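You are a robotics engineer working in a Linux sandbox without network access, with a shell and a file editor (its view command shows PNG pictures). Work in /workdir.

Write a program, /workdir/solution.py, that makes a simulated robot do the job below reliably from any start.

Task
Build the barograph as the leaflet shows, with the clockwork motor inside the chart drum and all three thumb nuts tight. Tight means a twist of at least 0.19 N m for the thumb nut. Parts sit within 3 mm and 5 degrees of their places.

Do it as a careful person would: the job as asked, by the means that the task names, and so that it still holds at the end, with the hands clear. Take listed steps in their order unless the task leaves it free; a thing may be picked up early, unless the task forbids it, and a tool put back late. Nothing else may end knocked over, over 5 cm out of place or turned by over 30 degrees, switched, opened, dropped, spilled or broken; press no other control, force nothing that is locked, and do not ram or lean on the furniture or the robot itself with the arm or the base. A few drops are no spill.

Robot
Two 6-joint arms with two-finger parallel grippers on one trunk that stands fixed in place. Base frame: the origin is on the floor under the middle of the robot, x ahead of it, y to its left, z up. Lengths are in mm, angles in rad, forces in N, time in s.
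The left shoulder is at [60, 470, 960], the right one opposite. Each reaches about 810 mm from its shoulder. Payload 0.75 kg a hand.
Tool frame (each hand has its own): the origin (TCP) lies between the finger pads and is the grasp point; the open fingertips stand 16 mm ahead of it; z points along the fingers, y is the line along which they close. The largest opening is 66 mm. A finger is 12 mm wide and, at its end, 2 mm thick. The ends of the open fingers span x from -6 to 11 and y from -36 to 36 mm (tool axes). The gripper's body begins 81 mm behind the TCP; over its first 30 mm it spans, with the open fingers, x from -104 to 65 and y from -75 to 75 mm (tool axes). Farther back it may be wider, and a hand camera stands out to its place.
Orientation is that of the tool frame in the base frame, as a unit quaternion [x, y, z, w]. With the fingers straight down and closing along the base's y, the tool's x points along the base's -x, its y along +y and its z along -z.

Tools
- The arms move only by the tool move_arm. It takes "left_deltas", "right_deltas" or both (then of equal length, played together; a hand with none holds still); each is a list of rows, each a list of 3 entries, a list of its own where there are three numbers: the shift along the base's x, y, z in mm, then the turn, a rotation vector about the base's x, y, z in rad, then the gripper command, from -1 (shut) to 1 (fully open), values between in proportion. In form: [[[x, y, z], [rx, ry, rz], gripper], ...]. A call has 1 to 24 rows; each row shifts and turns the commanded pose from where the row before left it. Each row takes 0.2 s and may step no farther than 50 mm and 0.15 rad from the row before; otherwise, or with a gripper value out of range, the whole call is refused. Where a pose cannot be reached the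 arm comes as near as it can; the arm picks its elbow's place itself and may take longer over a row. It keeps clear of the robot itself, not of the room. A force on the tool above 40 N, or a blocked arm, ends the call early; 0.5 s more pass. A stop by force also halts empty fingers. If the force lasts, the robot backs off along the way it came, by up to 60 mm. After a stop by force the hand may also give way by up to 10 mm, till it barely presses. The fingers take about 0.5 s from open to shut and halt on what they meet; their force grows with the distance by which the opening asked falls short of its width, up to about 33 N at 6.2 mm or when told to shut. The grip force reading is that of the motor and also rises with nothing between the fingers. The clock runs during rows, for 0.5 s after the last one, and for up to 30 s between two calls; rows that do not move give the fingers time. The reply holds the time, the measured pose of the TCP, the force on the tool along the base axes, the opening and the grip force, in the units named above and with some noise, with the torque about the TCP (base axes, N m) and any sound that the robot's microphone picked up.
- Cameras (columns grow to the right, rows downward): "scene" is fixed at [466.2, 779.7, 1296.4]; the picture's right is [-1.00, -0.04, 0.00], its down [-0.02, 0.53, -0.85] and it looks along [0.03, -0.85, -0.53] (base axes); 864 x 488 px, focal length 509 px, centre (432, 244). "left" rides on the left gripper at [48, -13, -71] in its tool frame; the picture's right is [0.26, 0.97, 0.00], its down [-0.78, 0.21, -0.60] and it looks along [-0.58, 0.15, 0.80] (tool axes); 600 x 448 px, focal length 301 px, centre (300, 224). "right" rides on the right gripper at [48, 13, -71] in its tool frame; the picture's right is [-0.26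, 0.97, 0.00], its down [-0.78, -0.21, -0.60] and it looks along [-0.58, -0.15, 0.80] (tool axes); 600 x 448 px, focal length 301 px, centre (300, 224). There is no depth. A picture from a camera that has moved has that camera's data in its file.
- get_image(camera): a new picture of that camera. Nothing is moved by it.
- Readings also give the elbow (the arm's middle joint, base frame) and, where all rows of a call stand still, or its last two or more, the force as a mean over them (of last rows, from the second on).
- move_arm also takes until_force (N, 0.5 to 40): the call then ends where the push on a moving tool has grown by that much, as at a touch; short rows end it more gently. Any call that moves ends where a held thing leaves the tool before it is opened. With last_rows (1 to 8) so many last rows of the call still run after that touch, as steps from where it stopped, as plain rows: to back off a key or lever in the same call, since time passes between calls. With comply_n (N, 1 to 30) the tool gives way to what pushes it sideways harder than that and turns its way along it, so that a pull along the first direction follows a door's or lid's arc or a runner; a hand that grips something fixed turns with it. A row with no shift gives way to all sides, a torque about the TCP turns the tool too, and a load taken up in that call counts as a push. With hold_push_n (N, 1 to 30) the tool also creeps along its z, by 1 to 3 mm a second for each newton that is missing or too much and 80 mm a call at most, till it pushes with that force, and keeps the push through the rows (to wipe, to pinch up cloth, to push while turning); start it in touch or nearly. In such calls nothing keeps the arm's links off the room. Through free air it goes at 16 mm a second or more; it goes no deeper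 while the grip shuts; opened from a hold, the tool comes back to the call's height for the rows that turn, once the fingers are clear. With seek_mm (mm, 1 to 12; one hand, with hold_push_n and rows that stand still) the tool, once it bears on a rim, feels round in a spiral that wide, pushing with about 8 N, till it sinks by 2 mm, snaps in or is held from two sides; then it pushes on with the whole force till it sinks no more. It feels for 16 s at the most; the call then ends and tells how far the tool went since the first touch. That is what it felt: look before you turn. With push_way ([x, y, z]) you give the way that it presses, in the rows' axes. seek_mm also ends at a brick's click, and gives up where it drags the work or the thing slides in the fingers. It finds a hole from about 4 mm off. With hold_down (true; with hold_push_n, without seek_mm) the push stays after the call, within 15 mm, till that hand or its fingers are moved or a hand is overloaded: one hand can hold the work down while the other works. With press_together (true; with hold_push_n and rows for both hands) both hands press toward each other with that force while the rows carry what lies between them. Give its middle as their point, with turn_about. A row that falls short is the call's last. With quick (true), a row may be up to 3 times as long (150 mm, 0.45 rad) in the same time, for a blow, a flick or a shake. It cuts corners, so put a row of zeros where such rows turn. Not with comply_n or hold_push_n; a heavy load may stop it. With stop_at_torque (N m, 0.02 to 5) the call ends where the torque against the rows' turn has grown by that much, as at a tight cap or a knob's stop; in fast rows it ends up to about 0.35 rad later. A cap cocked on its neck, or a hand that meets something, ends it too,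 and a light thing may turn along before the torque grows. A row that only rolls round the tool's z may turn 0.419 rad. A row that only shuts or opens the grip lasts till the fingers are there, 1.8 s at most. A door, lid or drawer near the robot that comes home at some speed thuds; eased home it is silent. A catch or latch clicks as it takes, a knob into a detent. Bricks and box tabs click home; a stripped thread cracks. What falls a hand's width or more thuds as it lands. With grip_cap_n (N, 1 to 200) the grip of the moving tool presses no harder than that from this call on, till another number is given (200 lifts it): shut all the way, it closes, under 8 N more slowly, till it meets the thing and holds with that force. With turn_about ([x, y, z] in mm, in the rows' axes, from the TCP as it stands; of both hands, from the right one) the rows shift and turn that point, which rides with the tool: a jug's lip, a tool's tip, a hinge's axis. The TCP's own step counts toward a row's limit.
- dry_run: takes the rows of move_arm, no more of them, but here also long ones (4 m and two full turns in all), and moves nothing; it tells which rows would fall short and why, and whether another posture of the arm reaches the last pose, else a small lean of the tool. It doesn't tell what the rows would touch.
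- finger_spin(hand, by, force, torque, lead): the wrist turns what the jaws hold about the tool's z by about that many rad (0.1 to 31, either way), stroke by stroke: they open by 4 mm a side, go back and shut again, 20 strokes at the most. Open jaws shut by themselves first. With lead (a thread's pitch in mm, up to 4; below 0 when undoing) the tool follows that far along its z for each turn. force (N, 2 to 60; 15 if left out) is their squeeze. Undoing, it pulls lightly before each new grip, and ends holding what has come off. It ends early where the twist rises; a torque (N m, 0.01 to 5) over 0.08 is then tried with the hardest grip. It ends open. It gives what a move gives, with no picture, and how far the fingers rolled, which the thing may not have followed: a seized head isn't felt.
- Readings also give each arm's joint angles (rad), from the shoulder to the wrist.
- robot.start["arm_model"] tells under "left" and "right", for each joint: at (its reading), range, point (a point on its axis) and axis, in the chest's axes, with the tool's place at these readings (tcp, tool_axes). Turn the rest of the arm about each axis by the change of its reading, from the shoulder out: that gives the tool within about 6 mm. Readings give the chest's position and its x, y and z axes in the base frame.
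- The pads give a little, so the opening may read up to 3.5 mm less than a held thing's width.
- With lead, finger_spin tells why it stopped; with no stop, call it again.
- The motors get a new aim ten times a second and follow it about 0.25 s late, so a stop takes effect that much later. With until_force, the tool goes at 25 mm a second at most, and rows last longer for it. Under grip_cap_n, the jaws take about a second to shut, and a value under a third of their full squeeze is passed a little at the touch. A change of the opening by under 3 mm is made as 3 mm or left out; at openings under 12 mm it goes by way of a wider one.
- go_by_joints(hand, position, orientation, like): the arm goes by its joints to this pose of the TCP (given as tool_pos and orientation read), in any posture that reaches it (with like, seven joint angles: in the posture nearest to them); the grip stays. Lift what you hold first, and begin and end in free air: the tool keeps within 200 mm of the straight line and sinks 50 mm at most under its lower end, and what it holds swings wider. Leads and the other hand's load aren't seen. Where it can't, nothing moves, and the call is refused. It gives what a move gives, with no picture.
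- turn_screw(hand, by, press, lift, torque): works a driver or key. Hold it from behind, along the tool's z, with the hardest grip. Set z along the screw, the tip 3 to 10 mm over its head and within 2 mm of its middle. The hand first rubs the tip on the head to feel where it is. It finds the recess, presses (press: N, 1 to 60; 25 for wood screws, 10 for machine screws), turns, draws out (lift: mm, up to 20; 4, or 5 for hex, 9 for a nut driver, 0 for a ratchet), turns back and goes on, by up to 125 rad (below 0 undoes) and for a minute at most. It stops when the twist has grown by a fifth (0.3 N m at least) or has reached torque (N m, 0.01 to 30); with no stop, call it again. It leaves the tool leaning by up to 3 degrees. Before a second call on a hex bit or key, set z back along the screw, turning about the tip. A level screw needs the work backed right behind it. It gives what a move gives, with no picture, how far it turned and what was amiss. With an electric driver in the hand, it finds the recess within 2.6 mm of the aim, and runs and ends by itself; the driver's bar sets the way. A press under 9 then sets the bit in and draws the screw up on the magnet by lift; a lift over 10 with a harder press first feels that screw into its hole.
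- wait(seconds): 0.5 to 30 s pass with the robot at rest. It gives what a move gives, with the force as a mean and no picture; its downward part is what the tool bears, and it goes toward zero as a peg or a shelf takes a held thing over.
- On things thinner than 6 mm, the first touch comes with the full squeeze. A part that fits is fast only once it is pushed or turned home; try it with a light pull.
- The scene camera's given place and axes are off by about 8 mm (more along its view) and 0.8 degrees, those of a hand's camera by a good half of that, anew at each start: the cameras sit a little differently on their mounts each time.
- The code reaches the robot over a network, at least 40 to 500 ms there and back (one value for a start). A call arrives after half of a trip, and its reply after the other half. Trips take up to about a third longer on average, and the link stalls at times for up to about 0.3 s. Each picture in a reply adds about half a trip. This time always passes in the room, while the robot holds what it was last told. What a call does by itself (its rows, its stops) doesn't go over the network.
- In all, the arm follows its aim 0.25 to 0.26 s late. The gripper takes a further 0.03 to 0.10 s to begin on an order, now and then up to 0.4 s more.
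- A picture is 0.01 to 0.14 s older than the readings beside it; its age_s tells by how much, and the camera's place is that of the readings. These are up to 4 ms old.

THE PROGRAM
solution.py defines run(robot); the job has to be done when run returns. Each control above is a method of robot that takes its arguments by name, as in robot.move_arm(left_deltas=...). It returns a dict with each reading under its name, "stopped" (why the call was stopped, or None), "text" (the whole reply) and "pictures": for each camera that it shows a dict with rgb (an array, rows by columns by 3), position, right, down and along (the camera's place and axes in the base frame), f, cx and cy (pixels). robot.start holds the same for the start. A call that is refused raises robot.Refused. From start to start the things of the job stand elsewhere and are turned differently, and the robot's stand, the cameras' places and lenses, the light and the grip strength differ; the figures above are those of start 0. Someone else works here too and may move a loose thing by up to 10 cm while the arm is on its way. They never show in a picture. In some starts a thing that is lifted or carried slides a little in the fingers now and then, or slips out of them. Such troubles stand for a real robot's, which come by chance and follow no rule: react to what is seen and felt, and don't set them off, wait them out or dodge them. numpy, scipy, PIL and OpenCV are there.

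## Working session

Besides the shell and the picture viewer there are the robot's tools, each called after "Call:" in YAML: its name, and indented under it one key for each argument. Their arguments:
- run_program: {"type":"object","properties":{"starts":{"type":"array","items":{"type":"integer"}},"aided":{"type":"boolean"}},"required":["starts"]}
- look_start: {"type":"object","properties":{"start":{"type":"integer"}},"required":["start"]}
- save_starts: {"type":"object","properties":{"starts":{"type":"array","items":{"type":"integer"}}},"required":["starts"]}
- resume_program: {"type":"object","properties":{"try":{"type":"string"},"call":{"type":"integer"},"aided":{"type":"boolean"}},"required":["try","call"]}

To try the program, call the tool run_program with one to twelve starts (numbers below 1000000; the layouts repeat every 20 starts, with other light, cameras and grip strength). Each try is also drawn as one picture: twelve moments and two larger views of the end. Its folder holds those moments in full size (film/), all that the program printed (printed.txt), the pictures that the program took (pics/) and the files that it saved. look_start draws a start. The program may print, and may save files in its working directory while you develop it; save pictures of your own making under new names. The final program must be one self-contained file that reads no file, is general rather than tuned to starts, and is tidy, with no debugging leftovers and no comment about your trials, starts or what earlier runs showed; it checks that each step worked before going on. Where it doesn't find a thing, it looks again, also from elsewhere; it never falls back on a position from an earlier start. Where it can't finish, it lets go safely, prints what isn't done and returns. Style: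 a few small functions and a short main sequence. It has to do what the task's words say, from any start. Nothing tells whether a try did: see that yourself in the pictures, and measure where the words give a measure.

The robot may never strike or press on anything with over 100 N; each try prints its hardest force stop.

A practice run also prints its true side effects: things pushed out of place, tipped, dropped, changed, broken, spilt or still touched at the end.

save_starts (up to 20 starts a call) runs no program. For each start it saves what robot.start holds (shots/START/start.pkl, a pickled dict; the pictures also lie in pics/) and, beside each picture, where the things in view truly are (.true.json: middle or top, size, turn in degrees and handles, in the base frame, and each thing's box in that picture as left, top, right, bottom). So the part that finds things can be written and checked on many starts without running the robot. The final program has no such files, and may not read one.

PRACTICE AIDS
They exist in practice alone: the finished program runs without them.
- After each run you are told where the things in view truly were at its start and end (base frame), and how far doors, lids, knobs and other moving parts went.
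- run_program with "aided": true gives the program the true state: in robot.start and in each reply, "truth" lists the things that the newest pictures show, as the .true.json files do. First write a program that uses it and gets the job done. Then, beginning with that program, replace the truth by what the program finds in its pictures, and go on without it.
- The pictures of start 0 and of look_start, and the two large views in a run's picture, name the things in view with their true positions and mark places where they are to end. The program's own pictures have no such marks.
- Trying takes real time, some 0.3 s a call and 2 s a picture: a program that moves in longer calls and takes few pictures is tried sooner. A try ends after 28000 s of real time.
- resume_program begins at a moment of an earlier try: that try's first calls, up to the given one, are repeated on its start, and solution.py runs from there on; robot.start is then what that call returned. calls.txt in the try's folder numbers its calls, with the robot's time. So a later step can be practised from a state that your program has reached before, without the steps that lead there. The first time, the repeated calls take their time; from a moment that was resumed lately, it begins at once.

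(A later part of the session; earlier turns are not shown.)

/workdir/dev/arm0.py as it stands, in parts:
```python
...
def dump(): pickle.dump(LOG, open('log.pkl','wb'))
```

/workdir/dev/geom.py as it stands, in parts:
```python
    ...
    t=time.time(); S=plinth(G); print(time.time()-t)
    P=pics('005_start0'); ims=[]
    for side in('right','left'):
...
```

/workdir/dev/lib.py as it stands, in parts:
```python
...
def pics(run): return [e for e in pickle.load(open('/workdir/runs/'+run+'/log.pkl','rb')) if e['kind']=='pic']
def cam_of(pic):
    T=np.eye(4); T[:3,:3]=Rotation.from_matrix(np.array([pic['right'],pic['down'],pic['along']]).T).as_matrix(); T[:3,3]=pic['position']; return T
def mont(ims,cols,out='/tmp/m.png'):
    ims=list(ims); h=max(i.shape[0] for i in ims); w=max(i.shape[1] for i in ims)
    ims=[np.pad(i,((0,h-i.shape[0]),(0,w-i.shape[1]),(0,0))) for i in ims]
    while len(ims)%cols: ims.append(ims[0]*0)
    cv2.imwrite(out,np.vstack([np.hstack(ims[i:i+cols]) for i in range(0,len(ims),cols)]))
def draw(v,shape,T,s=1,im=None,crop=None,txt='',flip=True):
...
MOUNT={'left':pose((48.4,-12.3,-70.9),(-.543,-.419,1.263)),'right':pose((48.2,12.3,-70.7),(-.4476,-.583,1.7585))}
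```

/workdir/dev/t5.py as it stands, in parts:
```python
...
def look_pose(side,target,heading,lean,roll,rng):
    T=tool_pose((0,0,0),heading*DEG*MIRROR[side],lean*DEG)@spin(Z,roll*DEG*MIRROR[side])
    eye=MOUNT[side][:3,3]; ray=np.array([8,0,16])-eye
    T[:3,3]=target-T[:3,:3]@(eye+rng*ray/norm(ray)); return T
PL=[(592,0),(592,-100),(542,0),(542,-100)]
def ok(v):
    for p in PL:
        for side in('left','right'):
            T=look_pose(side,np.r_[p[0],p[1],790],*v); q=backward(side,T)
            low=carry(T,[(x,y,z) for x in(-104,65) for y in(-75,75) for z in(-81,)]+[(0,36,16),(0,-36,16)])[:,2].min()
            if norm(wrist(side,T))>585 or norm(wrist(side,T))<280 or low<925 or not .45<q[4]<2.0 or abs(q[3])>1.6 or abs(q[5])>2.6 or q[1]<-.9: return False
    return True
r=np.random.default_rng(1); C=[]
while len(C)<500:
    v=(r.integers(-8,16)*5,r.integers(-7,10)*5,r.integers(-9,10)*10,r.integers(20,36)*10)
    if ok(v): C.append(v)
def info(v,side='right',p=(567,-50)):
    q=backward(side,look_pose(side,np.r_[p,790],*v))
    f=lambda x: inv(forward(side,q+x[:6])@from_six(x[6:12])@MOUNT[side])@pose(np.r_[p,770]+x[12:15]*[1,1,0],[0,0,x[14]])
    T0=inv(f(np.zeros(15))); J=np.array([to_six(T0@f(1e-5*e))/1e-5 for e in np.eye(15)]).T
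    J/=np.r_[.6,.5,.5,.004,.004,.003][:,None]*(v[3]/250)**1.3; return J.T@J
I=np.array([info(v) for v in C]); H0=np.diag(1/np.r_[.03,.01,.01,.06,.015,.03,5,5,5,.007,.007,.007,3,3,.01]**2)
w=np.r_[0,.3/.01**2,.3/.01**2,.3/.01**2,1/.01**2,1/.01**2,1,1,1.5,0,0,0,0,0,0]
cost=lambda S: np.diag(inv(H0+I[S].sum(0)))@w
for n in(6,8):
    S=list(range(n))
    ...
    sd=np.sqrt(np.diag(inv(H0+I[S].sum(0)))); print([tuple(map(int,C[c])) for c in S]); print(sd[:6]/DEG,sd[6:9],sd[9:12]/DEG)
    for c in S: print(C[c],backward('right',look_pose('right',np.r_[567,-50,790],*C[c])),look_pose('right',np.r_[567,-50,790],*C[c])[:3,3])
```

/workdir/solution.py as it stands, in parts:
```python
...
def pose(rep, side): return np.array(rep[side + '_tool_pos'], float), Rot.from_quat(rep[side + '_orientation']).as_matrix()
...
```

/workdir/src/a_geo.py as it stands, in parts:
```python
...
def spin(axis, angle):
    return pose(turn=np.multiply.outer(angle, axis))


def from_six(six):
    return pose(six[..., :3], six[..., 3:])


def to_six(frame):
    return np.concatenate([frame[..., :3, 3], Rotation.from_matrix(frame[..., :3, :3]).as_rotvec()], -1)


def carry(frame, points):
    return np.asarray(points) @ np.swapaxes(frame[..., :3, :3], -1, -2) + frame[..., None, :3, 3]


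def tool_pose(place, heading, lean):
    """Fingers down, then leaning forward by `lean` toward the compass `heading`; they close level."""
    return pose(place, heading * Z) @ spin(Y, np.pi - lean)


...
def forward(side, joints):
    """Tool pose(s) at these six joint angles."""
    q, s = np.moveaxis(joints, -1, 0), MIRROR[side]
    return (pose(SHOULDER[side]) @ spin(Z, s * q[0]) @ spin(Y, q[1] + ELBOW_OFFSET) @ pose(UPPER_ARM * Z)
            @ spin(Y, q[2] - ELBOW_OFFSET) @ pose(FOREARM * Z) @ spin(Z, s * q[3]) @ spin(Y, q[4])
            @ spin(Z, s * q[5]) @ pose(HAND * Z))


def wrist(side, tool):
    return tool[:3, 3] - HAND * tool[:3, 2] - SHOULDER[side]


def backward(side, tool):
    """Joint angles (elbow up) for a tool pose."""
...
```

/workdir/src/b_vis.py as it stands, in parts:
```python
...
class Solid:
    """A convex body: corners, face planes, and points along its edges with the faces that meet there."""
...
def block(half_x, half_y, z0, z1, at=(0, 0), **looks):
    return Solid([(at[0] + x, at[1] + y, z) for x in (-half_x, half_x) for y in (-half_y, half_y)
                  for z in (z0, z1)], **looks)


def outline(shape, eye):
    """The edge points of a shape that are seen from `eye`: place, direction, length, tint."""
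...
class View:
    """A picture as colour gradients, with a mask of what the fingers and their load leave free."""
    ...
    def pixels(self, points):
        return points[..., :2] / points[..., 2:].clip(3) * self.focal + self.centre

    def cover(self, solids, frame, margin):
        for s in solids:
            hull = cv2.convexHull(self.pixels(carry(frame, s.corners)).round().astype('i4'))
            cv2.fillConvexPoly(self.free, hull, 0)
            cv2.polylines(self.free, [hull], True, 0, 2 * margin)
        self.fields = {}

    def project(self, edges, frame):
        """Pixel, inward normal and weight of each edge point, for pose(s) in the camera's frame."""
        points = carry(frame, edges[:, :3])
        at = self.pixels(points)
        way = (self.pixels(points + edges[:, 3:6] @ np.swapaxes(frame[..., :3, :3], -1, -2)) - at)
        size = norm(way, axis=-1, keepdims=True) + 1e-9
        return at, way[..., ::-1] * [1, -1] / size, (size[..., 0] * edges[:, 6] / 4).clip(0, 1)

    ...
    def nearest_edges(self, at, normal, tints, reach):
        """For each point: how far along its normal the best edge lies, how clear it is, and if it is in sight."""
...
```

```bash
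cd /workdir; cat >> dev/t3.py <<'E'
    CAL=globals().setdefault('CAL',{})
    for k,sd in enumerate(D): CAL.setdefault((run,sd),[]).append((x[7+15*k:][:12],inv(s.jac.T@s.jac)[13+15*k:19+15*k,13+15*k:19+15*k]))
pickle.dump(CAL,open('/tmp/cal.pkl','wb'))
E
python3 dev/t3.py >/dev/null; cat > dev/t4.py <<'E'
from lib import *
CAL=pickle.load(open('/tmp/cal.pkl','rb'))
def corners(f): return np.array([(x,y,z) for x0,x1,y0,y1,z in (f[:5],np.r_[f[5:9],-35]) for x in(x0,x1) for y in(y0,y1)])
def fingers(f,w): return [Solid((corners(f)+[0,w/2,0])*[1,s,1],DARK,show='side top') for s in(1,-1)]
f=np.r_[-2,8.5,0,2.5,16,-13.5,22.5,1.5,15]
V=[]; keys=list(CAL); M=np.array([(CAL[k][0][0][6:]+CAL[k][1][0][6:])/2 for k in keys]); M0=M.copy()
for run in sorted(set(k[0] for k in keys)):
    P=pics(run)
    for i in (3,17,20,25,31,44,57,61,64,70): V.append((View(P[i]['pic']),keys.index((run,P[i]['cam'])),65.9))
P=pics('004_start0'); V+=[(View(P[38]['pic']),keys.index(('005_start0','right')),33.1)]*3; del P
def point(f,abc,s,w):
    a,b,c=abc.T; lo=np.r_[f[5:9],-35]+c[:,None]*(f[:5]-np.r_[f[5:9],-35])
    return np.c_[lo[:,0]+a*(lo[:,1]-lo[:,0]),s*(w/2+lo[:,2]+b*(lo[:,3]-lo[:,2])),lo[:,4]]
for reach in(12,8,5,3,3):
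    D=[]
    for v,k,w in V:
        T=inv(from_six(M[k])@MOUNT[keys[k][1]]); e=outline(fingers(f,w),inv(T)[:3,3]); e=e[e[:,2]>-34]; at,n,wt=v.project(e,T); off,cl,fr=v.nearest_edges(at,n,e[:,7],reach)
        c=(e[:,2]+35)/(f[4]+35); lo=np.r_[f[5:9],-35]+c[:,None]*(f[:5]-np.r_[f[5:9],-35]); s=np.sign(e[:,1])
        abc=np.c_[(e[:,0]-lo[:,0])/(lo[:,1]-lo[:,0]),(abs(e[:,1])-w/2-lo[:,2])/(lo[:,3]-lo[:,2]),c]
        D.append((v,k,w,abc,s,at+off[:,None]*n,n,cl*fr))
    def res(x):
        f,M=x[:9],x[9:].reshape(-1,6); o=[(f-np.r_[-2,8.5,0,2.5,16,-13.5,22.5,1.5,15])/np.r_[1,1,.3,1,1,3,3,3,3]]; T=[inv(from_six(m)@MOUNT[k[1]]) for m,k in zip(M,keys)]
        for k,m,m0 in zip(keys,M,M0): o.append(inv(np.linalg.cholesky(CAL[k][0][1]*2))@(m-m0))
        for v,k,w,abc,s,tg,n,wt in D: o.append(((v.pixels(carry(T[k],point(f,abc,s,w)))-tg)*n).sum(1)*wt*.7)
        return np.concatenate(o)
    s=least_squares(res,np.r_[f,M.ravel()],loss='soft_l1',x_scale='jac',max_nfev=15); f,M=s.x[:9],s.x[9:].reshape(-1,6); print(f,np.median(abs(s.fun[45:]))/.7)
for k,m,m0 in zip(keys,M,M0): print(k,m[:3],m[3:]/DEG,(m-m0)[:3],(m-m0)[3:]/DEG)
mont([draw(v,fingers(f,w),inv(from_six(M[k])@MOUNT[keys[k][1]])) for v,k,w in V[::5][:5]+V[-1:]],3)
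pickle.dump(dict(zip(keys,M)),open('/tmp/mounts.pkl','wb'))
E
python3 dev/t4.py
```

```text
[ -0.55   9.22   0.02   2.15  16.33 -17.41  20.75   4.33  21.51] 0.15722793699615267
[ -0.64   9.2    0.01   1.92  16.3  -18.13  19.96   4.73  23.46] 0.12266635187719398
[ -0.64   9.2    0.02   1.91  16.32 -18.12  19.96   4.73  23.49] 0.11576542840420379
[ -0.64   9.2    0.01   1.89  16.31 -18.12  19.94   4.74  23.54] 0.10736175334998235
[ -0.64   9.2    0.01   1.9   16.31 -18.12  19.93   4.74  23.57] 0.1083987109719126
('005_start0', 'left') [  2.35  -1.94 -10.83] [ 0.23 -0.81  0.16] [-0.05 -2.26 -0.73] [-0.17 -0.06  0.21]
('005_start0', 'right') [-3.69 -0.44  2.32] [ 0.25  0.03 -0.49] [0.4  0.42 0.58] [-0.    0.03 -0.57]
('005_start12', 'left') [ 0.59 -2.59  3.65] [ 0.65  0.31 -0.14] [ 0.26 -1.01  0.39] [-0.12 -0.03 -0.14]
('005_start12', 'right') [ 5.39 -0.44 -2.91] [ 0.31 -0.1  -0.2 ] [-0.07 -0.07 -0.28] [-0.01  0.02 -0.24]
('005_start3', 'left') [-3.75 -4.04  4.8 ] [ 0.13 -0.48  0.02] [ 0.39 -0.53 -1.76] [-0.   -0.11  0.02]
('005_start3', 'right') [ 2.8   2.09 -0.43] [-0.47  0.17  0.27] [-0.37 -0.83 -0.08] [-0.04 -0.01  0.24]
```

View /tmp/m.png

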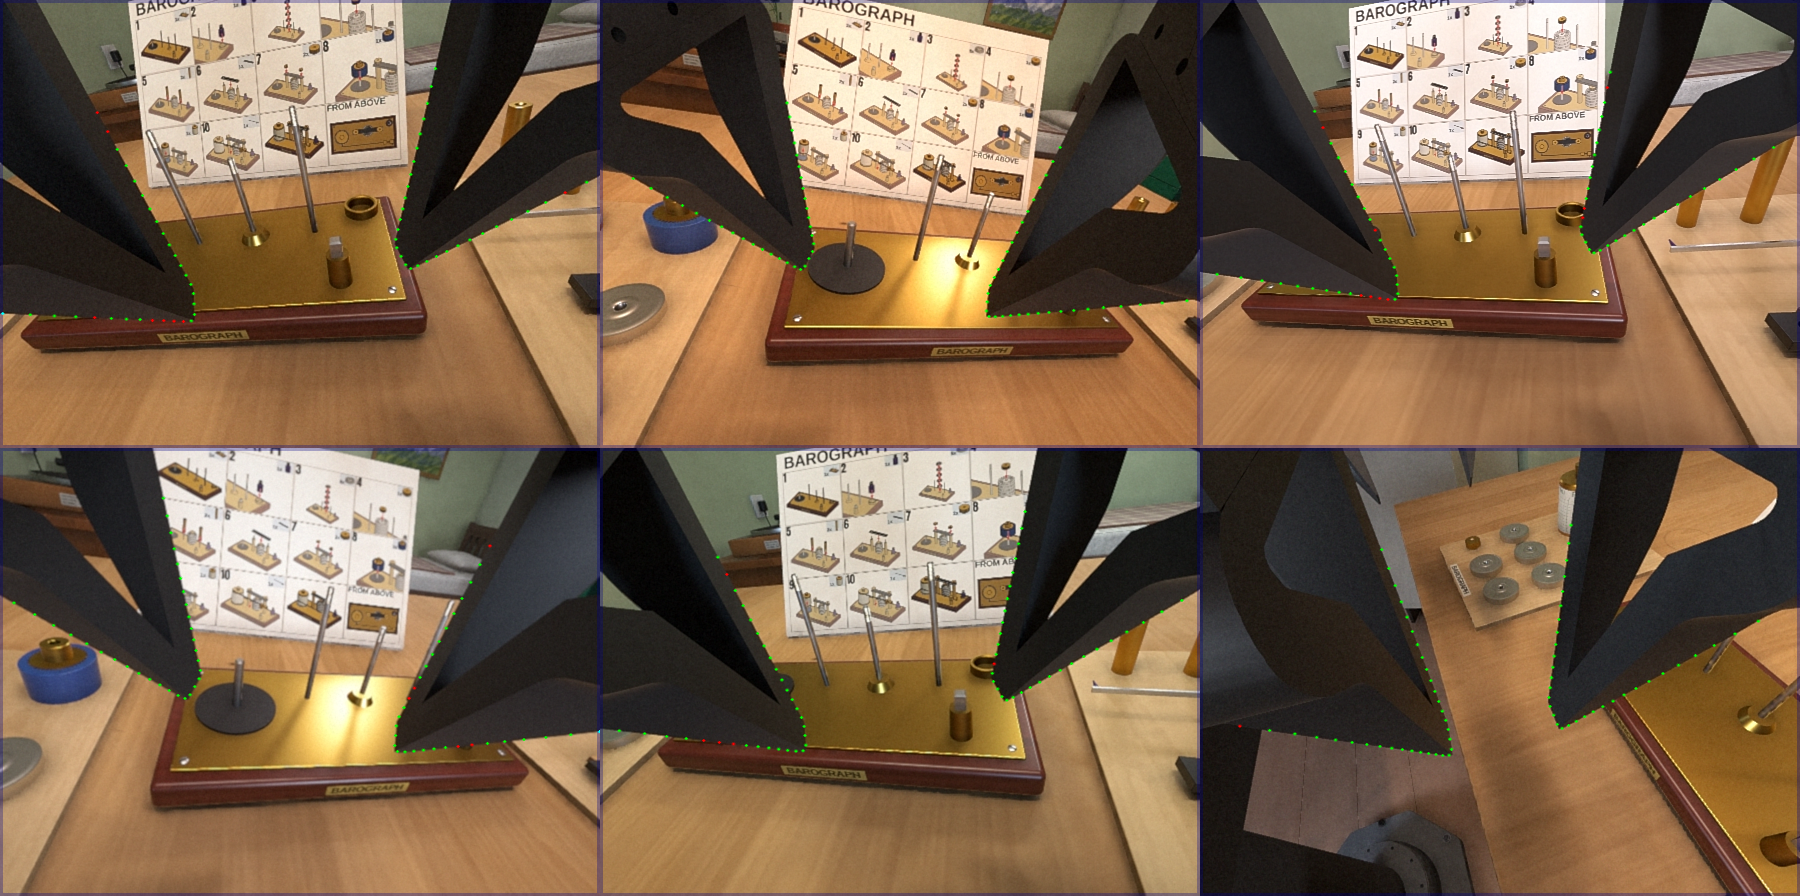

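```bash
cd /workdir; python3 - <<'E'
s=open('dev/t5.py').read()
s=s.replace("PL=[(592,0),(592,-100),(542,0),(542,-100)]","PL=[(567,-50)]").replace("for side in('left','right'):\n            T=look","for side in('left',):\n            T=look")
s=s.replace("r.integers(-9,10)*10,r.integers(20,36)*10","r.integers(-6,7)*10,r.integers(20,40)*10").replace("side='right',p=","side='left',p=").replace("'right',look_pose('right'","'left',look_pose('left'").replace("look_pose('right'","look_pose('left'")
s=s.replace(".03,5,5,5,.007,.007,.007,3,3,.01]",".03,.3,.3,.3,.003,.003,.003,3,3,.01]")
s=s.replace("cost=lambda S: np.diag(inv(H0+I[S].sum(0)))@w","""Js=[]
for p,h,l in[((430,250,770),-30,0),((550,350,770),-10,35),((660,220,790),-20,20),((500,-70,860),-50,35),((480,50,830),-45,10)]:
    q=backward('left',tool_pose(p,h*DEG,l*DEG)); f=lambda x: forward('left',q+x[:6]); T0=f(np.zeros(15))
    Js.append(np.array([np.r_[(f(1e-5*e)-T0)[2,3],to_six(f(1e-5*e)@inv(T0))[3:5]*200]/1e-5 for e in np.eye(15)]).T)
Js=np.vstack(Js); WW=Js.T@Js
cost=lambda S: (inv(H0+I[S].sum(0))*WW).sum()""").replace("for n in(6,8):","for n in(4,6):").replace("    for c in S: print","    print(np.sqrt(np.diag(Js@inv(H0+I[S].sum(0))@Js.T)).reshape(-1,3))\n    for c in S: print")
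open('dev/t5.py','w').write(s)
E
python3 dev/t5.py
```

```text
[(25, 45, 60, 370), (75, 20, -20, 300), (75, 45, 60, 370), (35, 20, 20, 290)]
[0.23 0.16 0.24 0.1  0.1  0.32] [0.28 0.29 0.3 ] [0.1  0.1  0.17]
[[0.44 0.24 0.27]
 [0.44 0.6  0.31]
 [0.59 0.38 0.29]
 [0.59 0.43 0.49]
 [0.55 0.28 0.3 ]]
(np.int64(25), np.int64(45), np.int64(60), np.int64(370)) [ 1.26  0.56  1.29 -0.76  0.86  2.26] [338.16 -64.08 958.91]
(np.int64(75), np.int64(20), np.int64(-20), np.int64(300)) [ 0.61  0.77  0.79  0.23  1.32 -1.08] [531.58  89.99 949.14]
(np.int64(75), np.int64(45), np.int64(60), np.int64(370)) [ 0.61  0.19  1.87  0.9   0.62 -0.28] [409.12 116.26 958.91]
(np.int64(35), np.int64(20), np.int64(20), np.int64(290)) [ 0.95  0.79  0.76 -0.12  1.26  0.7 ] [440.   -19.74 947.94]
[(20, 40, 60, 360), (75, 20, -20, 300), (10, 35, -60, 390), (75, 25, -40, 320), (75, 45, 60, 370), (35, 20, 20, 290)]
[0.22 0.13 0.19 0.07 0.09 0.27] [0.27 0.28 0.29] [0.08 0.08 0.17]
[[0.36 0.2  0.22]
 [0.36 0.55 0.26]
 [0.49 0.34 0.25]
 [0.48 0.39 0.43]
 [0.45 0.25 0.24]]
(np.int64(20), np.int64(40), np.int64(60), np.int64(360)) [ 1.23  0.73  0.9  -0.59  1.09  2.1 ] [362.41 -87.5  969.57]
(np.int64(75), np.int64(20), np.int64(-20), np.int64(300)) [ 0.61  0.77  0.79  0.23  1.32 -1.08] [531.58  89.99 949.14]
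(np.int64(10), np.int64(35), np.int64(-60), np.int64(390)) [ 1.13  0.27  1.65 -0.62  0.94  0.21] [350.57  70.04 967.82]
(np.int64(75), np.int64(25), np.int64(-40), np.int64(320)) [ 0.51  0.73  0.88  0.33  1.23 -1.55] [555.62 120.39 951.22]
(np.int64(75), np.int64(45), np.int64(60), np.int64(370)) [ 0.61  0.19  1.87  0.9   0.62 -0.28] [409.12 116.26 958.91]
(np.int64(35), np.int64(20), np.int64(20), np.int64(290)) [ 0.95  0.79  0.76 -0.12  1.26  0.7 ] [440.   -19.74 947.94]
```

```bash
cd /workdir; cat > dev/t.py <<'E'
from lib import *
for run in ['005_start0','005_start12','005_start3']:
    P=pics(run)
    for side in('right','left'):
        H={e['tag']:backward(side,cam_of(e['pic'])@inv(MOUNT[side])) for e in P if e['cam']==side and e['tag'].startswith('hy')}
        print(run,side,np.array([1000*(H[f'hy{j}+1'][j]-H[f'hy{j}-1'][j]) for j in range(6)]))
E
python3 dev/t.py; grep -n "hy" -B3 -A6 runs/005_start0/solution.py 2>/dev/null | head -40; ls runs/005_start0 runs/006_start0
```

```text
005_start0 right [ 2.58 37.87 19.1   9.23  7.9   4.57]
005_start0 left [ 3.35 36.49 26.87 10.09 25.52  9.23]
005_start12 right [ 3.34 35.61  5.93  4.61  4.3   4.09]
005_start12 left [ 1.56 40.23 17.18  7.79 17.74  6.56]
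005_start3 right [ 5.69 33.84 21.64  0.46 10.25 11.94]
005_start3 left [ 3.57 37.92 14.55 -5.6   1.42 15.26]
30-    w = np.asarray(p) - R[:, 2] * L3 - shoulder(side); d = np.linalg.norm(w)
31-    c = (d * d - L1 * L1 - L2 * L2) / (2 * L1 * L2)
32-    b = np.arccos(np.clip(c, -1, 1)); az = np.arctan2(w[1], w[0])
33:    up = np.arctan2(np.hypot(w[0], w[1]), w[2]) - np.arctan2(L2 * np.sin(b), L1 + L2 * np.cos(b))
34-    M = (Rz(az) @ Ry(up + b)).T @ R
35-    return np.array([s * az, up - BEND, b + BEND, s * np.arctan2(M[1, 2], M[0, 2]), np.arccos(M[2, 2]), s * np.arctan2(M[2, 1], -M[2, 0])]), d
36-def q6(rep, side): return np.delete(np.array(rep[side + '_joint angles']), 2)
37-def pose(rep, side): return np.array(rep[side + '_tool_pos'], float), Rot.from_quat(rep[side + '_orientation']).as_matrix()
38-np.set_printoptions(precision=2,suppress=True,linewidth=200)
39-LOG=[]
--
89-        q0=ik(A.side,A.p,A.R)[0]
90-        for j in range(6):
91-            for s in (1,-1):
92:                q=q0.copy(); q[j]+=s*[.05,.06,.07,.15,.12,.15][j]; goq(A,q,quiet=True); goq(A,q0,quiet=True); A.snap(tag=f'hy{j}{s:+d}')
93-        n=0
94-        while n<22:
95-            p=np.array([rng.uniform(380,540),-50-sg*rng.uniform(-30,260),rng.uniform(850,1000)])
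96-            az=np.degrees(np.arctan2(-50-p[1],650-p[0]))+rng.uniform(-10,10)+sg*8
97:            t=np.degrees(np.arctan2(np.hypot(600-p[0],p[1]+50)+50,p[2]+50-790))-36+rng.uniform(-8,8)
98-            Rr=tool_R(az,t,rng.uniform(-10,10)); q,d=ik(A.side,p,Rr)
99-            if d>595 or q[4]<.25 or p[0]>490 and p[2]<900: continue
100-            A.go(p,Rr,quiet=True); A.snap(tag='rnd'); n+=1
101-        if sg>0:
102-            for p,az,t in [([560,-90,930],20,45),([600,-80,915],20,45),([605,-80,925],35,45),([600,-25,935],35,55),([600,-135,930],10,45)]:
103-                A.go(p,tool_R(az,t)); A.snap(tag='ins')
runs/005_start0:
calls.txt
film
film.png
log.pkl
pics
printed.txt
solution.py

runs/006_start0:
calls.txt
film
film.png
out.txt
pics
printed.txt
solution.py
```

```bash
cd /workdir; cat > src/c_shapes.py <<'E'

# ---------------------------------------------------------------- the kit (origins: middle of the underside)

RODS = [(19.8, y) for y in (33.5, -24.5, -82.5)]
SPINDLE, WELL, POST = (3.2, 103.2), (45.3, -127.5), (-45.1, -104.4)
PLATE = 30
PLINTH = [block(76.2, 158.1, 6.2, 25.9, tint=RED), block(66.5, 147.6, 28.8, 29, (0.3, 0), tint=ON_RED),
          rod(13.5, PLATE, 38.3, RODS[1], 9.9), rod(35.7, PLATE, 32.8, SPINDLE, tint=DARK),
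          rod(3.85, 33, 78.4, SPINDLE, show='top side'), rod(16, PLATE, 39, WELL),
          rod(8.2, PLATE, 56.3, POST), block(4.15, 4.15, 56.3, 67.7, POST)]
for place, height in zip(RODS, (144, 112, 144)):
    PLINTH += [rod(2.85, PLATE, height - 2, place, show='side'),
               rod(2.9, height - 2, height - 0.2, place, 1.8, show='top side')]
PLINTH += [rod(3, PLATE, 30.2, (x, y), show='top') for x in (-57.8, 57.8) for y in (-139.7, 139.7)]


def fingers(opening, whole=False):
    """Both fingers in the tool's frame: their straight ends, or all that the hand's camera sees of them."""
    cuts = [[(-0.64, 9.2, 0, 1.9, 16.3), (-18.1, 19.9, 4.7, 23.6, -35)]]
    if whole:
        cuts += [[(-18.1, 19.9, 4.7, 23.6, -35), (-27, 33, 2, 50, -50), (-27, 33, 2, 50, -60)]]
    return [Solid([(x, side * (y + opening / 2), z) for x0, x1, y0, y1, z in piece for x in (x0, x1) for y in (y0, y1)],
                  DARK, 'top side') for piece in cuts for side in (1, -1)]

E
cat > src/d_arm.py <<'E'

# ---------------------------------------------------------------- one arm

OPEN = 66
FRICTION = np.array([[2, 26, 24, 4, 5, 4], [-2, -16, 4, -4, -5, -4]]) / 1000   # joint minus command: falling, rising


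class Trouble(Exception):
    """A step did not work."""


class Arm:
    """An arm commanded joint by joint, so that each joint's friction can be allowed for."""

    def __init__(self, robot, side):
        self.robot, self.side = robot, side
        self.offsets, self.mount, self.given_mount = np.zeros(6), None, None
        self.lag, self.rising = FRICTION.copy(), np.ones(6, bool)
        self.opening = OPEN
        self.note(robot.start)

    def note(self, reply):
        self.reply, self.width = reply, reply[self.side + '_grip_width']
        self.read = pose(reply[self.side + '_tool_pos'], Rotation.from_quat(reply[self.side + '_orientation']).as_rotvec())
        self.joints = backward(self.side, self.read) + self.offsets
        self.tool = forward(self.side, self.joints)

    def reset_command(self):
        """In free air: sets the command to the pose as read, so that it is known again."""
        self.aim, self.want = self.joints - self.offsets, self.joints
        self.peak = self.want
        self.note(self.robot.go_by_joints(hand=self.side, position=self.read[:3, 3].tolist(),
                                          orientation=Rotation.from_matrix(self.read[:3, :3]).as_quat().tolist(),
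                                          like=list(self.reply[self.side + '_joint angles'])))

    def rows(self, path):
        """Rows that take the joints along a path."""
        rows, grip = [], 2 * self.opening / OPEN - 1
        for self.want in path:
            self.peak = np.where(self.rising == (self.want > self.peak), self.want, self.peak)
            turns = abs(self.want - self.peak) > 0.0015
            self.rising, self.peak = self.rising ^ turns, np.where(turns, self.want, self.peak)
            aim = self.want - self.offsets - np.where(self.rising, self.lag[1], self.lag[0])
            old, new = forward(self.side, np.array([self.aim, aim]))
            shift, turn = (new - old)[:3, 3], to_six(new @ inv(old))[3:]
            count = int(max(norm(shift) / 48, norm(turn) / 0.145)) + 1
            rows += [[(shift / count).tolist(), (turn / count).tolist(), grip]] * count
            self.aim = aim
        return rows

    def line(self, goal, pace):
        """Joint path from where the tool is straight to a pose, at most `pace` mm a row, easing out."""
        self.want = self.peak = self.joints
        shift, turn = (goal - self.tool)[:3, 3], to_six(goal @ inv(self.tool))[3:]
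        count = int(1.5 * max(norm(shift), 300 * norm(turn)) / pace) + 1
        return [backward(self.side, pose(self.tool[:3, 3] + t * shift, t * turn) @ pose(turn=to_six(self.tool)[3:]))
                for t in np.sin(np.arange(1, count + 1) / count * np.pi / 2)]

    def follow(self, path, rest=0):
        drive({self: self.rows(list(path) + [path[-1]] * rest)})

    def go(self, goal, pace=45, within=None):
        """Moves through free air; with `within`, corrects till the tool is that near."""
        for _ in range(6 if within else 1):
            before = self.joints
            self.follow(self.line(goal, pace), rest=1)
            seen = self.joints - self.offsets - self.aim
            asked = abs(self.want - before) > 0.0015
            for way in (0, 1):
                learn = asked & (self.rising == way) & (not self.reply['stopped'])
                self.lag[way, learn] += 0.7 * (seen - self.lag[way])[learn]
            self.lag = self.lag.clip(FRICTION - 0.025, FRICTION + 0.025)
            if within and norm((self.tool - goal)[:3, 3]) < within:
                break
            pace = min(pace, 3)

    def set_opening(self, opening):
        self.opening = float(np.clip(opening, 0, OPEN))
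        self.follow([self.want], rest=2)

    def look(self):
        """A picture, with the camera's pose, the tool's pose and the joints as read."""
        picture = self.robot.get_image(camera=self.side)['pictures'][self.side]
        given = pose(picture['position'], Rotation.from_matrix(
            np.transpose([picture[k] for k in ('right', 'down', 'along')])).as_rotvec())
        if self.mount is None:
            self.mount = self.given_mount = inv(self.read) @ given
        view = View(picture)
        view.read = backward(self.side, given @ inv(self.given_mount))
        view.tool = forward(self.side, view.read + self.offsets)
        view.camera = view.tool @ self.mount
        return view

    def hide_fingers(self, view):
        view.cover(fingers(self.width, whole=True), inv(self.mount), 3)

    def viewpoint(self, target, heading, lean, distance, roll=0):
        """A tool pose that shows a point between the fingertips, from `distance` or as near as the arm reaches."""
        tool = tool_pose((0, 0, 0), MIRROR[self.side] * heading * DEG, lean * DEG) @ spin(Z, MIRROR[self.side] * roll * DEG)
        eye = (self.mount if self.mount is not None else pose((48, 0, -71)))[:3, 3]
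        ray = tool[:3, :3] @ ((8, 0, 16) - eye)
        tool[:3, 3] = target - tool[:3, :3] @ eye - distance * ray / norm(ray)
        w = wrist(self.side, tool)
        tool[:2, 3] -= w[:2] * max(0, 1 - np.sqrt(585**2 - w[2]**2) / norm(w[:2]))
        return tool


def drive(rows):
    """Plays the rows of one arm, or of both together."""
    count = max(map(len, rows.values()))
    for first in range(0, count, 24):
        robot = next(iter(rows)).robot
        reply = robot.move_arm(**{arm.side + '_deltas': (own + [[[0, 0, 0], [0, 0, 0], own[-1][2]]] * count)
                                  [first:min(first + 24, count)] for arm, own in rows.items()})
        for arm in rows:
            arm.note(reply)
        if reply['stopped']:
            break

E
cat > src/e_cal.py <<'E'

# ---------------------------------------------------------------- calibration on the plinth and the fingers

TABLE = 740
MOUNT_DOUBT = np.array([6, 6, 6, .008, .008, .008])
ARM_DOUBT = np.r_[.03, .01, .01, .06, .015, .035, MOUNT_DOUBT]
VIEWPOINTS = [(15, 28, 350, 0), (35, 20, 290, 20), (20, 40, 360, 60), (75, 45, 370, 60), (75, 20, 300, -20),
              (75, 25, 320, -40), (10, 35, 390, -60)]   # heading, lean, distance, roll


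def doubt(*sigmas):
    return np.diag(np.square(sigmas))


def park(arm):
    arm.go(tool_pose((330, -MIRROR[arm.side] * 400, 1000), 0, 10 * DEG))


class Calibration:
    """Least squares for the plinth's place and heading, and each arm's joint offsets and camera mount."""

    def __init__(self, arms):
        self.arms, self.sightings = arms, []
        self.prior = np.r_[45, 60, 0.08, ARM_DOUBT, ARM_DOUBT]
        self.x, self.spread = np.zeros(27), np.diag(self.prior**2)

    def plinth(self, x):
        return pose((565 + x[0], -50 + x[1], TABLE), x[2] * Z)

    def expect(self, x, arm, joints):
        """The pose in the arm's camera of the plinth (or, without joints, of the fingers)."""
        own = x[3 + 12 * self.arms.index(arm):][:12]
        mount = from_six(own[6:]) @ arm.given_mount
        return inv(mount) if joints is None else inv(forward(arm.side, joints + own[:6]) @ mount) @ self.plinth(x)

    def misfits(self, x):
        return [root @ to_six(back @ self.expect(x, arm, joints)) for arm, joints, back, root in self.sightings]

    def add(self, view, arm, shape, joints, noise):
        guess = self.expect(self.x, arm, joints)
        slope = np.array([to_six(inv(guess) @ self.expect(self.x + 1e-5 * e, arm, joints)) for e in np.eye(27)]) / 1e-5
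        for seed in range(3):
            found, spread, share = view.fit(shape, guess, 2 * slope.T @ self.spread @ slope + 9 * noise, True, seed)
            if share > 0.4:
                self.sightings.append((arm, joints, inv(found), inv(np.linalg.cholesky(2 * spread + noise))))
                self.solve()
                return True
        return False

    def solve(self):
        result = least_squares(lambda x: np.concatenate(self.misfits(x) + [x / self.prior]), self.x,
                               loss='soft_l1', f_scale=2, x_scale=self.prior, max_nfev=12)
        self.x, self.spread = result.x, inv(result.jac.T @ result.jac)
        for arm, own in zip(self.arms, self.x[3:].reshape(2, 12)):
            if arm.given_mount is not None:
                arm.offsets, arm.mount = own[:6], from_six(own[6:]) @ arm.given_mount
                arm.note(arm.reply)


def calibrate(arms):
    """Looks at the plinth from several sides with each hand. Returns the plinth's pose."""
    fit = Calibration(arms)
    for arm in arms:
        seen = 0
        for heading, lean, distance, roll in VIEWPOINTS:
            arm.go(arm.viewpoint(fit.plinth(fit.x)[:3, 3] + 50 * Z, heading, lean, distance, roll))
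            arm.follow([arm.want])
            view = arm.look()
            if seen < 3:
                fit.add(view, arm, fingers(arm.width), None, doubt(.15, .15, .15, .002, .002, .002))
            arm.hide_fingers(view)
            seen += fit.add(view, arm, PLINTH, view.read, doubt(.4, .4, .4, .0015, .0015, .0015))
        park(arm)
    return fit

E
cat > dev/hook.py <<'E'

# ---- development hooks
import sys, pickle, time
np.set_printoptions(precision=2, suppress=True, linewidth=200)
LOG = []; COUNT = [0]; CALLS = [0]
def draw(v, shape, T, txt=''):
    im = v.rgb[..., ::-1].copy(); im[v.free == 0] = im[v.free == 0] * .8 + [30, 0, 0]
    e = outline(shape, inv(T)[:3, 3]); at, n, w = v.project(e, T); off, cl, fr = v.nearest_edges(at, n, e[:, 7], 2)
    for i, p in enumerate(at):
        if np.abs(p).max() < 2000: cv2.circle(im, tuple(np.rint(p * 8).astype(int).tolist()), 5, (255, 255, 0) if not fr[i] else (0, 255, 0) if abs(off[i]) < .8 and cl[i] > .3 else (0, 0, 255), -1, cv2.LINE_AA, 3)
    im = im[::-1, ::-1].copy(); cv2.putText(im, txt, (4, 14), 0, .5, (0, 255, 255)); return im
_fit = View.fit
def _fit2(self, shape, frame, spread, *a, **k):
    out = _fit(self, shape, frame, spread, *a, **k); COUNT[0] += 1
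    who = sys._getframe(1).f_code.co_name
    print('   fit %03d pic %d %s n=%d share %.2f moved' % (COUNT[0], self.number, who, len(shape), out[2]), to_six(inv(frame) @ out[0]) * [1, 1, 1, 57, 57, 57], 'sd', np.sqrt(np.diag(out[1])) * [1, 1, 1, 57, 57, 57])
    cv2.imwrite('fit%03d.jpg' % COUNT[0], draw(self, shape, out[0], '%d %s %.2f' % (COUNT[0], who, out[2])))
    return out
View.fit = _fit2
_look = Arm.look
def _look2(self, *a, **k):
    v = _look(self, *a, **k); v.number = len(LOG)
    LOG.append(dict(kind='pic', side=self.side, png=cv2.imencode('.png', v.rgb)[1], camera=v.camera, tool=v.tool, mount=self.mount, width=self.width, read=v.read, truth=self.robot.truth, call=CALLS[0]))
    return v
Arm.look = _look2
class Spy:
    def __init__(s, robot): s.r, s.start, s.Refused, s.truth = robot, robot.start, robot.Refused, robot.start.get('truth')
    def __getattr__(s, name):
        def call(**kw):
            rep = getattr(s.r, name)(**kw); CALLS[0] += 1
            if name == 'get_image': s.truth = rep.get('truth')
            if rep.get('stopped'): print('   STOPPED', CALLS[0], rep['stopped'])
            for l in rep.get('text', '').split('\n'):
                if any(w in l.lower() for w in ('sound', 'thud', 'click', 'crack', 'hear')): print('   SOUND', CALLS[0], l)
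            return rep
        return call
def truth(robot, name):
    t = robot.truth; t = t['things'] if isinstance(t, dict) else t
    return [(x['centre'], x['yaw'], x['tilt']) for x in t or [] if name in x['name']]
def state(a): return '%s call %d t %.0f at %s F %s M %s w %.1f f %.1f' % (a.side, CALLS[0], a.reply['t'], a.tool[:3, 3], np.array(a.reply[a.side + '_wrist_force']), np.array(a.reply[a.side + '_moment']), a.width, a.reply[a.side + '_finger_force'])
def checkpoint(name, arms, **more):
    print('CHECKPOINT', name, 'call', CALLS[0])
    pickle.dump(dict(call=CALLS[0], arms=[{k: v for k, v in a.__dict__.items() if k not in ('robot', 'reply')} for a in arms], **more), open('cp_%s.pkl' % name, 'wb'))
def restore(robot):
    import base64
    cp = pickle.loads(base64.b64decode(SAVED)); arms = [Arm(robot, a['side']) for a in cp['arms']]; CALLS[0] = cp['call']
    for a, d in zip(arms, cp['arms']): a.__dict__.update(d)
    return arms, cp
def run(robot):
    sys.stdout = open('out.txt', 'w'); t0 = time.time(); c0 = time.process_time()
    try: main(Spy(robot))
    except Exception:
        import traceback; traceback.print_exc(file=sys.stdout)
    finally:
        print('real %.0f s cpu %.0f s calls %d pics %d' % (time.time() - t0, time.process_time() - c0, CALLS[0], len(LOG)))
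        pickle.dump(LOG, open('log.pkl', 'wb')); sys.stdout.close(); sys.stdout = sys.__stdout__
E
cat > dev/mk.sh <<'E'
#!/bin/bash
# usage: mk.sh experiment.py [checkpoint.pkl]
cd /workdir; cat src/[a-y]_*.py dev/hook.py $1 > solution.py
if [ -n "$2" ]; then echo "SAVED='$(base64 -w0 $2)'" >> solution.py; fi
python3 -m py_compile solution.py && wc -l solution.py
E
chmod +x dev/mk.sh; cat > dev/x1.py <<'E'
def main(robot):
    arms = [Arm(robot, s) for s in ('left', 'right')]; L, R = arms
    for a in arms: a.reset_command(); park(a); print(state(a))
    fit = calibrate(arms); P = fit.plinth(fit.x)
    print('plinth', to_six(P), truth(robot, 'plinth')); print(fit.x[3:].reshape(2, 12) * np.r_[[57.3] * 6, 1, 1, 1, [57.3] * 3]); print(np.array([norm(m) for m in fit.misfits(fit.x)]))
    print(L.lag * 1000, R.lag * 1000)
    checkpoint('cal', arms, P=P)
    for a, pts in ((L, [(-115, 265, 755), (-115, 408, 755), (-40, 335, 755), (66, 267, 770), (65, 377, 800)]), (R, [(-125, -290, 755), (-132, -395, 770), (-63, -329, 760), (0, -430, 770), (0, -300, 770), (78, -300, 790)])):
        for p in pts:
            for h, l, d in ((5, 0, 230), (45, 20, 190), (-30, 25, 190)):
                goal = a.viewpoint(np.r_[P[:2, 3] + p[:2], p[2]], h, l, d); goal[2, 3] = max(goal[2, 3], 885 if p[0] > -100 else 830)
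                a.go(goal); e0 = (a.tool - goal)[:3, 3]; n = CALLS[0]; a.go(goal, 3, within=1); print('settle', e0, CALLS[0] - n, (a.tool - goal)[:3, 3]); a.look()
        park(a)
    print(L.lag * 1000, R.lag * 1000)
E
dev/mk.sh dev/x1.py
```

```text
514 solution.py
```

Call:
run_program:
  starts: [0]
  aided: true

```text
start 0: the program ran to its end; ended at 316 s after 205 calls; force stops 0; side effects: none; picture: runs/008_start0/film.png
truly, at the start (base frame, mm): aneroid capsule middle [478.0, 215.0, 754.0], turned -89.0 degrees; aneroid capsule middle [477.0, 285.0, 754.0], turned -89.0 degrees; aneroid capsule middle [553.0, 216.0, 754.0], turned -89.0 degrees; aneroid capsule middle [552.0, 286.0, 754.0], turned -89.0 degrees; aneroid capsule middle [552.0, 356.0, 754.0], turned -89.0 degrees; brass pillar middle [672.0, -322.0, 794.0], turned -93.0 degrees; brass pillar middle [669.0, -382.0, 794.0], turned -93.0 degrees; cross beam middle [529.0, -379.0, 760.0], turned -93.0 degrees; clockwork motor middle [658.0, 217.0, 772.0], turned -89.0 degrees; chart drum middle [657.0, 327.0, 796.0], turned -89.0 degrees; pen arm middle [595.0, -398.0, 770.0], turned -93.0 degrees; ink bottle middle [460.0, -445.0, 771.0], turned -93.0 degrees; thumb nut middle [468.0, -310.0, 755.0], turned -93.0 degrees; thumb nut middle [464.0, -370.0, 755.0], turned -93.0 degrees; thumb nut middle [477.0, 358.0, 755.0], turned -89.0 degrees; barograph plinth middle [592.0, -50.0, 812.0], turned -90.0 degrees
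truly, at the end (base frame, mm): aneroid capsule middle [478.0, 215.0, 754.0], turned -89.0 degrees; aneroid capsule middle [477.0, 285.0, 754.0], turned -89.0 degrees; aneroid capsule middle [553.0, 216.0, 754.0], turned -89.0 degrees; aneroid capsule middle [552.0, 286.0, 754.0], turned -89.0 degrees; aneroid capsule middle [552.0, 356.0, 754.0], turned -89.0 degrees; brass pillar middle [672.0, -322.0, 794.0], turned -93.0 degrees; brass pillar middle [669.0, -382.0, 794.0], turned -93.0 degrees; cross beam middle [529.0, -379.0, 760.0], turned -93.0 degrees; clockwork motor middle [658.0, 217.0, 772.0], turned -89.0 degrees; chart drum middle [657.0, 327.0, 796.0], turned -89.0 degrees; pen arm middle [595.0, -398.0, 770.0], turned -93.0 degrees; ink bottle middle [460.0, -445.0, 771.0], turned -93.0 degrees; thumb nut middle [468.0, -310.0, 755.0], turned -93.0 degrees; thumb nut middle [464.0, -370.0, 755.0], turned -93.0 degrees; thumb nut middle [477.0, 358.0, 755.0], turned -89.0 degrees; barograph pen board middle [563.0, -391.0, 757.0], turned -93.0 degrees
```

```bash
cd /workdir; cut -c1-190 runs/008_start0/out.txt
```

```text
left call 2 t 3 at [ 330.5  399.4 1002.1] F [ 8.3 -2.5  3.3] M [0.12 0.21 0.02] w 65.9 f 0.1
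right call 4 t 7 at [ 330.9 -397.8 1003. ] F [8.1 3.2 3.1] M [-0.14  0.18 -0.06] w 65.9 f 0.0
   fit 001 pic 0 add n=2 share 0.79 moved [-2.05  2.31 10.49  0.12  0.78  0.01] sd [0.1  0.08 0.26 0.24 0.17 0.17]
   fit 002 pic 0 add n=18 share 0.65 moved [35.48 -6.2   8.97  2.54 -2.99 -2.61] sd [0.38 0.15 0.27 0.15 0.14 0.17]
   fit 003 pic 1 add n=2 share 0.73 moved [0.07 0.05 0.03 0.02 0.23 0.02] sd [0.1  0.08 0.26 0.24 0.18 0.17]
   fit 004 pic 1 add n=18 share 0.67 moved [ 1.25 -0.88  1.99 -0.08 -0.13 -0.16] sd [0.16 0.08 0.17 0.08 0.11 0.07]
   fit 005 pic 2 add n=2 share 0.73 moved [ 0.04 -0.03  0.05  0.05  0.24  0.  ] sd [0.1  0.08 0.25 0.22 0.18 0.16]
   fit 006 pic 2 add n=18 share 0.68 moved [-0.73 -2.21 -0.85 -0.32 -0.02 -0.2 ] sd [0.3  0.1  0.25 0.08 0.12 0.1 ]
   fit 007 pic 3 add n=18 share 0.60 moved [ 1.99 -0.09  2.81 -0.15 -0.5   0.15] sd [0.36 0.33 0.38 0.12 0.14 0.09]
   fit 008 pic 4 add n=18 share 0.58 moved [-0.67  0.15  0.81  0.02  0.28 -0.14] sd [0.12 0.19 0.23 0.09 0.1  0.05]
   fit 009 pic 5 add n=18 share 0.55 moved [ 0.53  0.94  0.79  0.24  0.28 -0.  ] sd [0.1  0.23 0.22 0.09 0.09 0.05]
   fit 010 pic 6 add n=18 share 0.60 moved [-0.08  0.45  0.72  0.04 -0.06  0.05] sd [0.35 0.17 0.28 0.1  0.12 0.11]
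   fit 011 pic 7 add n=2 share 0.75 moved [ 3.88  0.25 -2.57 -0.18 -0.04  0.44] sd [0.08 0.08 0.2  0.24 0.19 0.15]
   fit 012 pic 7 add n=18 share 0.66 moved [15.82 30.97 16.19 -3.81 -4.71  6.88] sd [0.28 0.12 0.21 0.09 0.12 0.11]
   fit 013 pic 8 add n=2 share 0.73 moved [-0.   -0.02  0.01 -0.07 -0.02  0.02] sd [0.08 0.08 0.2  0.21 0.2  0.14]
   fit 014 pic 8 add n=18 share 0.67 moved [ 3.57 -1.14  0.84  0.46 -0.35  0.18] sd [0.14 0.07 0.15 0.06 0.09 0.06]
   fit 015 pic 9 add n=2 share 0.80 moved [-0.02  0.05 -0.02 -0.2  -0.07 -0.01] sd [0.07 0.07 0.19 0.19 0.17 0.13]
   fit 016 pic 9 add n=18 share 0.62 moved [ 2.59 -2.28  1.94 -0.51 -0.12 -0.32] sd [0.27 0.1  0.23 0.09 0.12 0.12]
   fit 017 pic 10 add n=18 share 0.64 moved [ 2.32 -2.16  1.55 -0.22 -0.64 -0.62] sd [0.31 0.29 0.34 0.09 0.12 0.07]
   fit 018 pic 11 add n=18 share 0.57 moved [-0.9  -1.22 -0.01 -0.02  0.05 -0.02] sd [0.11 0.23 0.23 0.07 0.08 0.05]
   fit 019 pic 12 add n=18 share 0.50 moved [-0.21 -0.77  0.21 -0.17  0.09 -0.08] sd [0.1  0.26 0.23 0.08 0.08 0.05]
   fit 020 pic 13 add n=18 share 0.65 moved [-1.17 -1.28 -1.19 -0.27  0.24 -0.21] sd [0.33 0.15 0.28 0.08 0.12 0.09]
plinth [592.45 -52.72 740.     0.     0.    -0.  ] [([592.0, -50.0, 812.0], -90.0, 0)]
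[[ -0.95  -0.04  -0.38   3.17   0.35   1.35   2.22  -2.18 -10.57   0.14  -0.81   0.14]
 [ -2.28  -0.43   0.35   5.47   0.65   2.56  -3.87  -0.33   2.56   0.34   0.08  -0.4 ]]
[0.83 2.52 0.86 3.01 0.46 2.78 3.29 1.84 2.69 2.32 0.84 2.51 0.91 2.25 0.71 2.09 3.05 0.75 0.98 2.14]
[[ 3.91 25.32  0.35  5.3   9.85 -0.15]
 [-2.01  9.    2.93 -2.   -5.08 -4.24]] [[ 7.81 25.09 15.39  4.51  1.36  7.97]
 [-4.47  9.    1.18 -9.8  -5.79 -5.04]]
CHECKPOINT cal call 48
settle [-3.93  3.68 -1.16] 6 [ 0.21  0.18 -1.58]
settle [ 1.95 -0.83 -0.99] 1 [-0.63  0.16 -0.44]
settle [-0.81 -0.58 -0.47] 2 [ 0.2   0.43 -0.77]
settle [ 0.45 -0.48  2.21] 3 [-0.34 -0.24 -0.6 ]
settle [ 0.31 -0.36  0.87] 1 [ 0.01 -0.25  0.56]
settle [-0.17 -0.5  -1.24] 2 [-0.14 -0.28  0.34]
settle [-0.49  0.71 -2.35] 6 [ 0.12 -1.06  0.78]
settle [ 1.43 -0.04  3.89] 1 [-0.03  0.89 -0.26]
settle [-0.79  0.67 -0.88] 1 [-0.32 -0.31 -0.08]
settle [-0.74 -0.37 -1.54] 1 [-0.06  0.13 -0.23]
settle [-1.18 -0.09 -4.6 ] 6 [-0.28 -0.44  0.61]
settle [-0.81 -0.79 -2.68] 2 [0.18 0.3  0.42]
settle [ 0.28  0.27 -1.75] 6 [-3.4   1.6  -4.63]
settle [ 0.23  1.32 -1.26] 3 [-0.37 -0.3  -0.54]
settle [-0.02 -1.49 -2.16] 3 [-0.31  0.05  0.64]
settle [-1.32  2.17  3.34] 3 [ 0.64 -0.18  0.59]
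settle [ 1.25  0.19 -0.18] 1 [-0.51 -0.52 -0.45]
settle [-0.74  0.91  0.26] 2 [-0.02 -0.15 -0.62]
settle [-0.23  0.42 -0.33] 2 [ 0.32 -0.09 -0.9 ]
settle [ 0.29 -0.75  1.62] 2 [ 0.36 -0.77  0.12]
settle [-0.16  0.41 -0.03] 4 [-0.29 -0.3  -0.6 ]
settle [-1.2  -0.61 -1.79] 1 [ 0.11 -0.11 -0.19]
settle [ 0.05 -0.63 -2.8 ] 3 [-0.34  0.29 -0.48]
settle [-0.53  0.11  1.09] 1 [-0.21 -0.38 -0.65]
settle [ 0.56 -0.42 -1.28] 3 [ 0.08 -0.08 -0.09]
settle [-0.71 -0.39 -1.46] 2 [-0.43 -0.6  -0.26]
settle [-1.1   0.84 -0.79] 2 [ 0.62 -0.16  0.18]
settle [-0.54 -0.39 -1.15] 2 [ 0.11  0.61 -0.17]
settle [ 0.44 -0.2   0.82] 3 [0.75 0.39 0.17]
settle [-0.27 -1.53 -0.59] 1 [0.28 0.37 0.47]
settle [-0.47 -1.26 -2.06] 6 [1.67 0.15 0.45]
settle [ 2.25 -0.74  3.48] 2 [-0.58  0.11 -0.65]
settle [-1.9   1.79 -1.63] 5 [ 0.1  -0.42 -0.36]
[[ 1.39 27.04 17.5   0.99  0.13 -1.27]
 [-0.66  3.72  4.27  0.24 -7.16  2.78]] [[-2.91 30.65 16.46  3.03 -4.42 -0.95]
 [-4.57  5.02  2.5  -0.13 -4.1  -6.22]]
real 237 s cpu 34 s calls 205 pics 47
```

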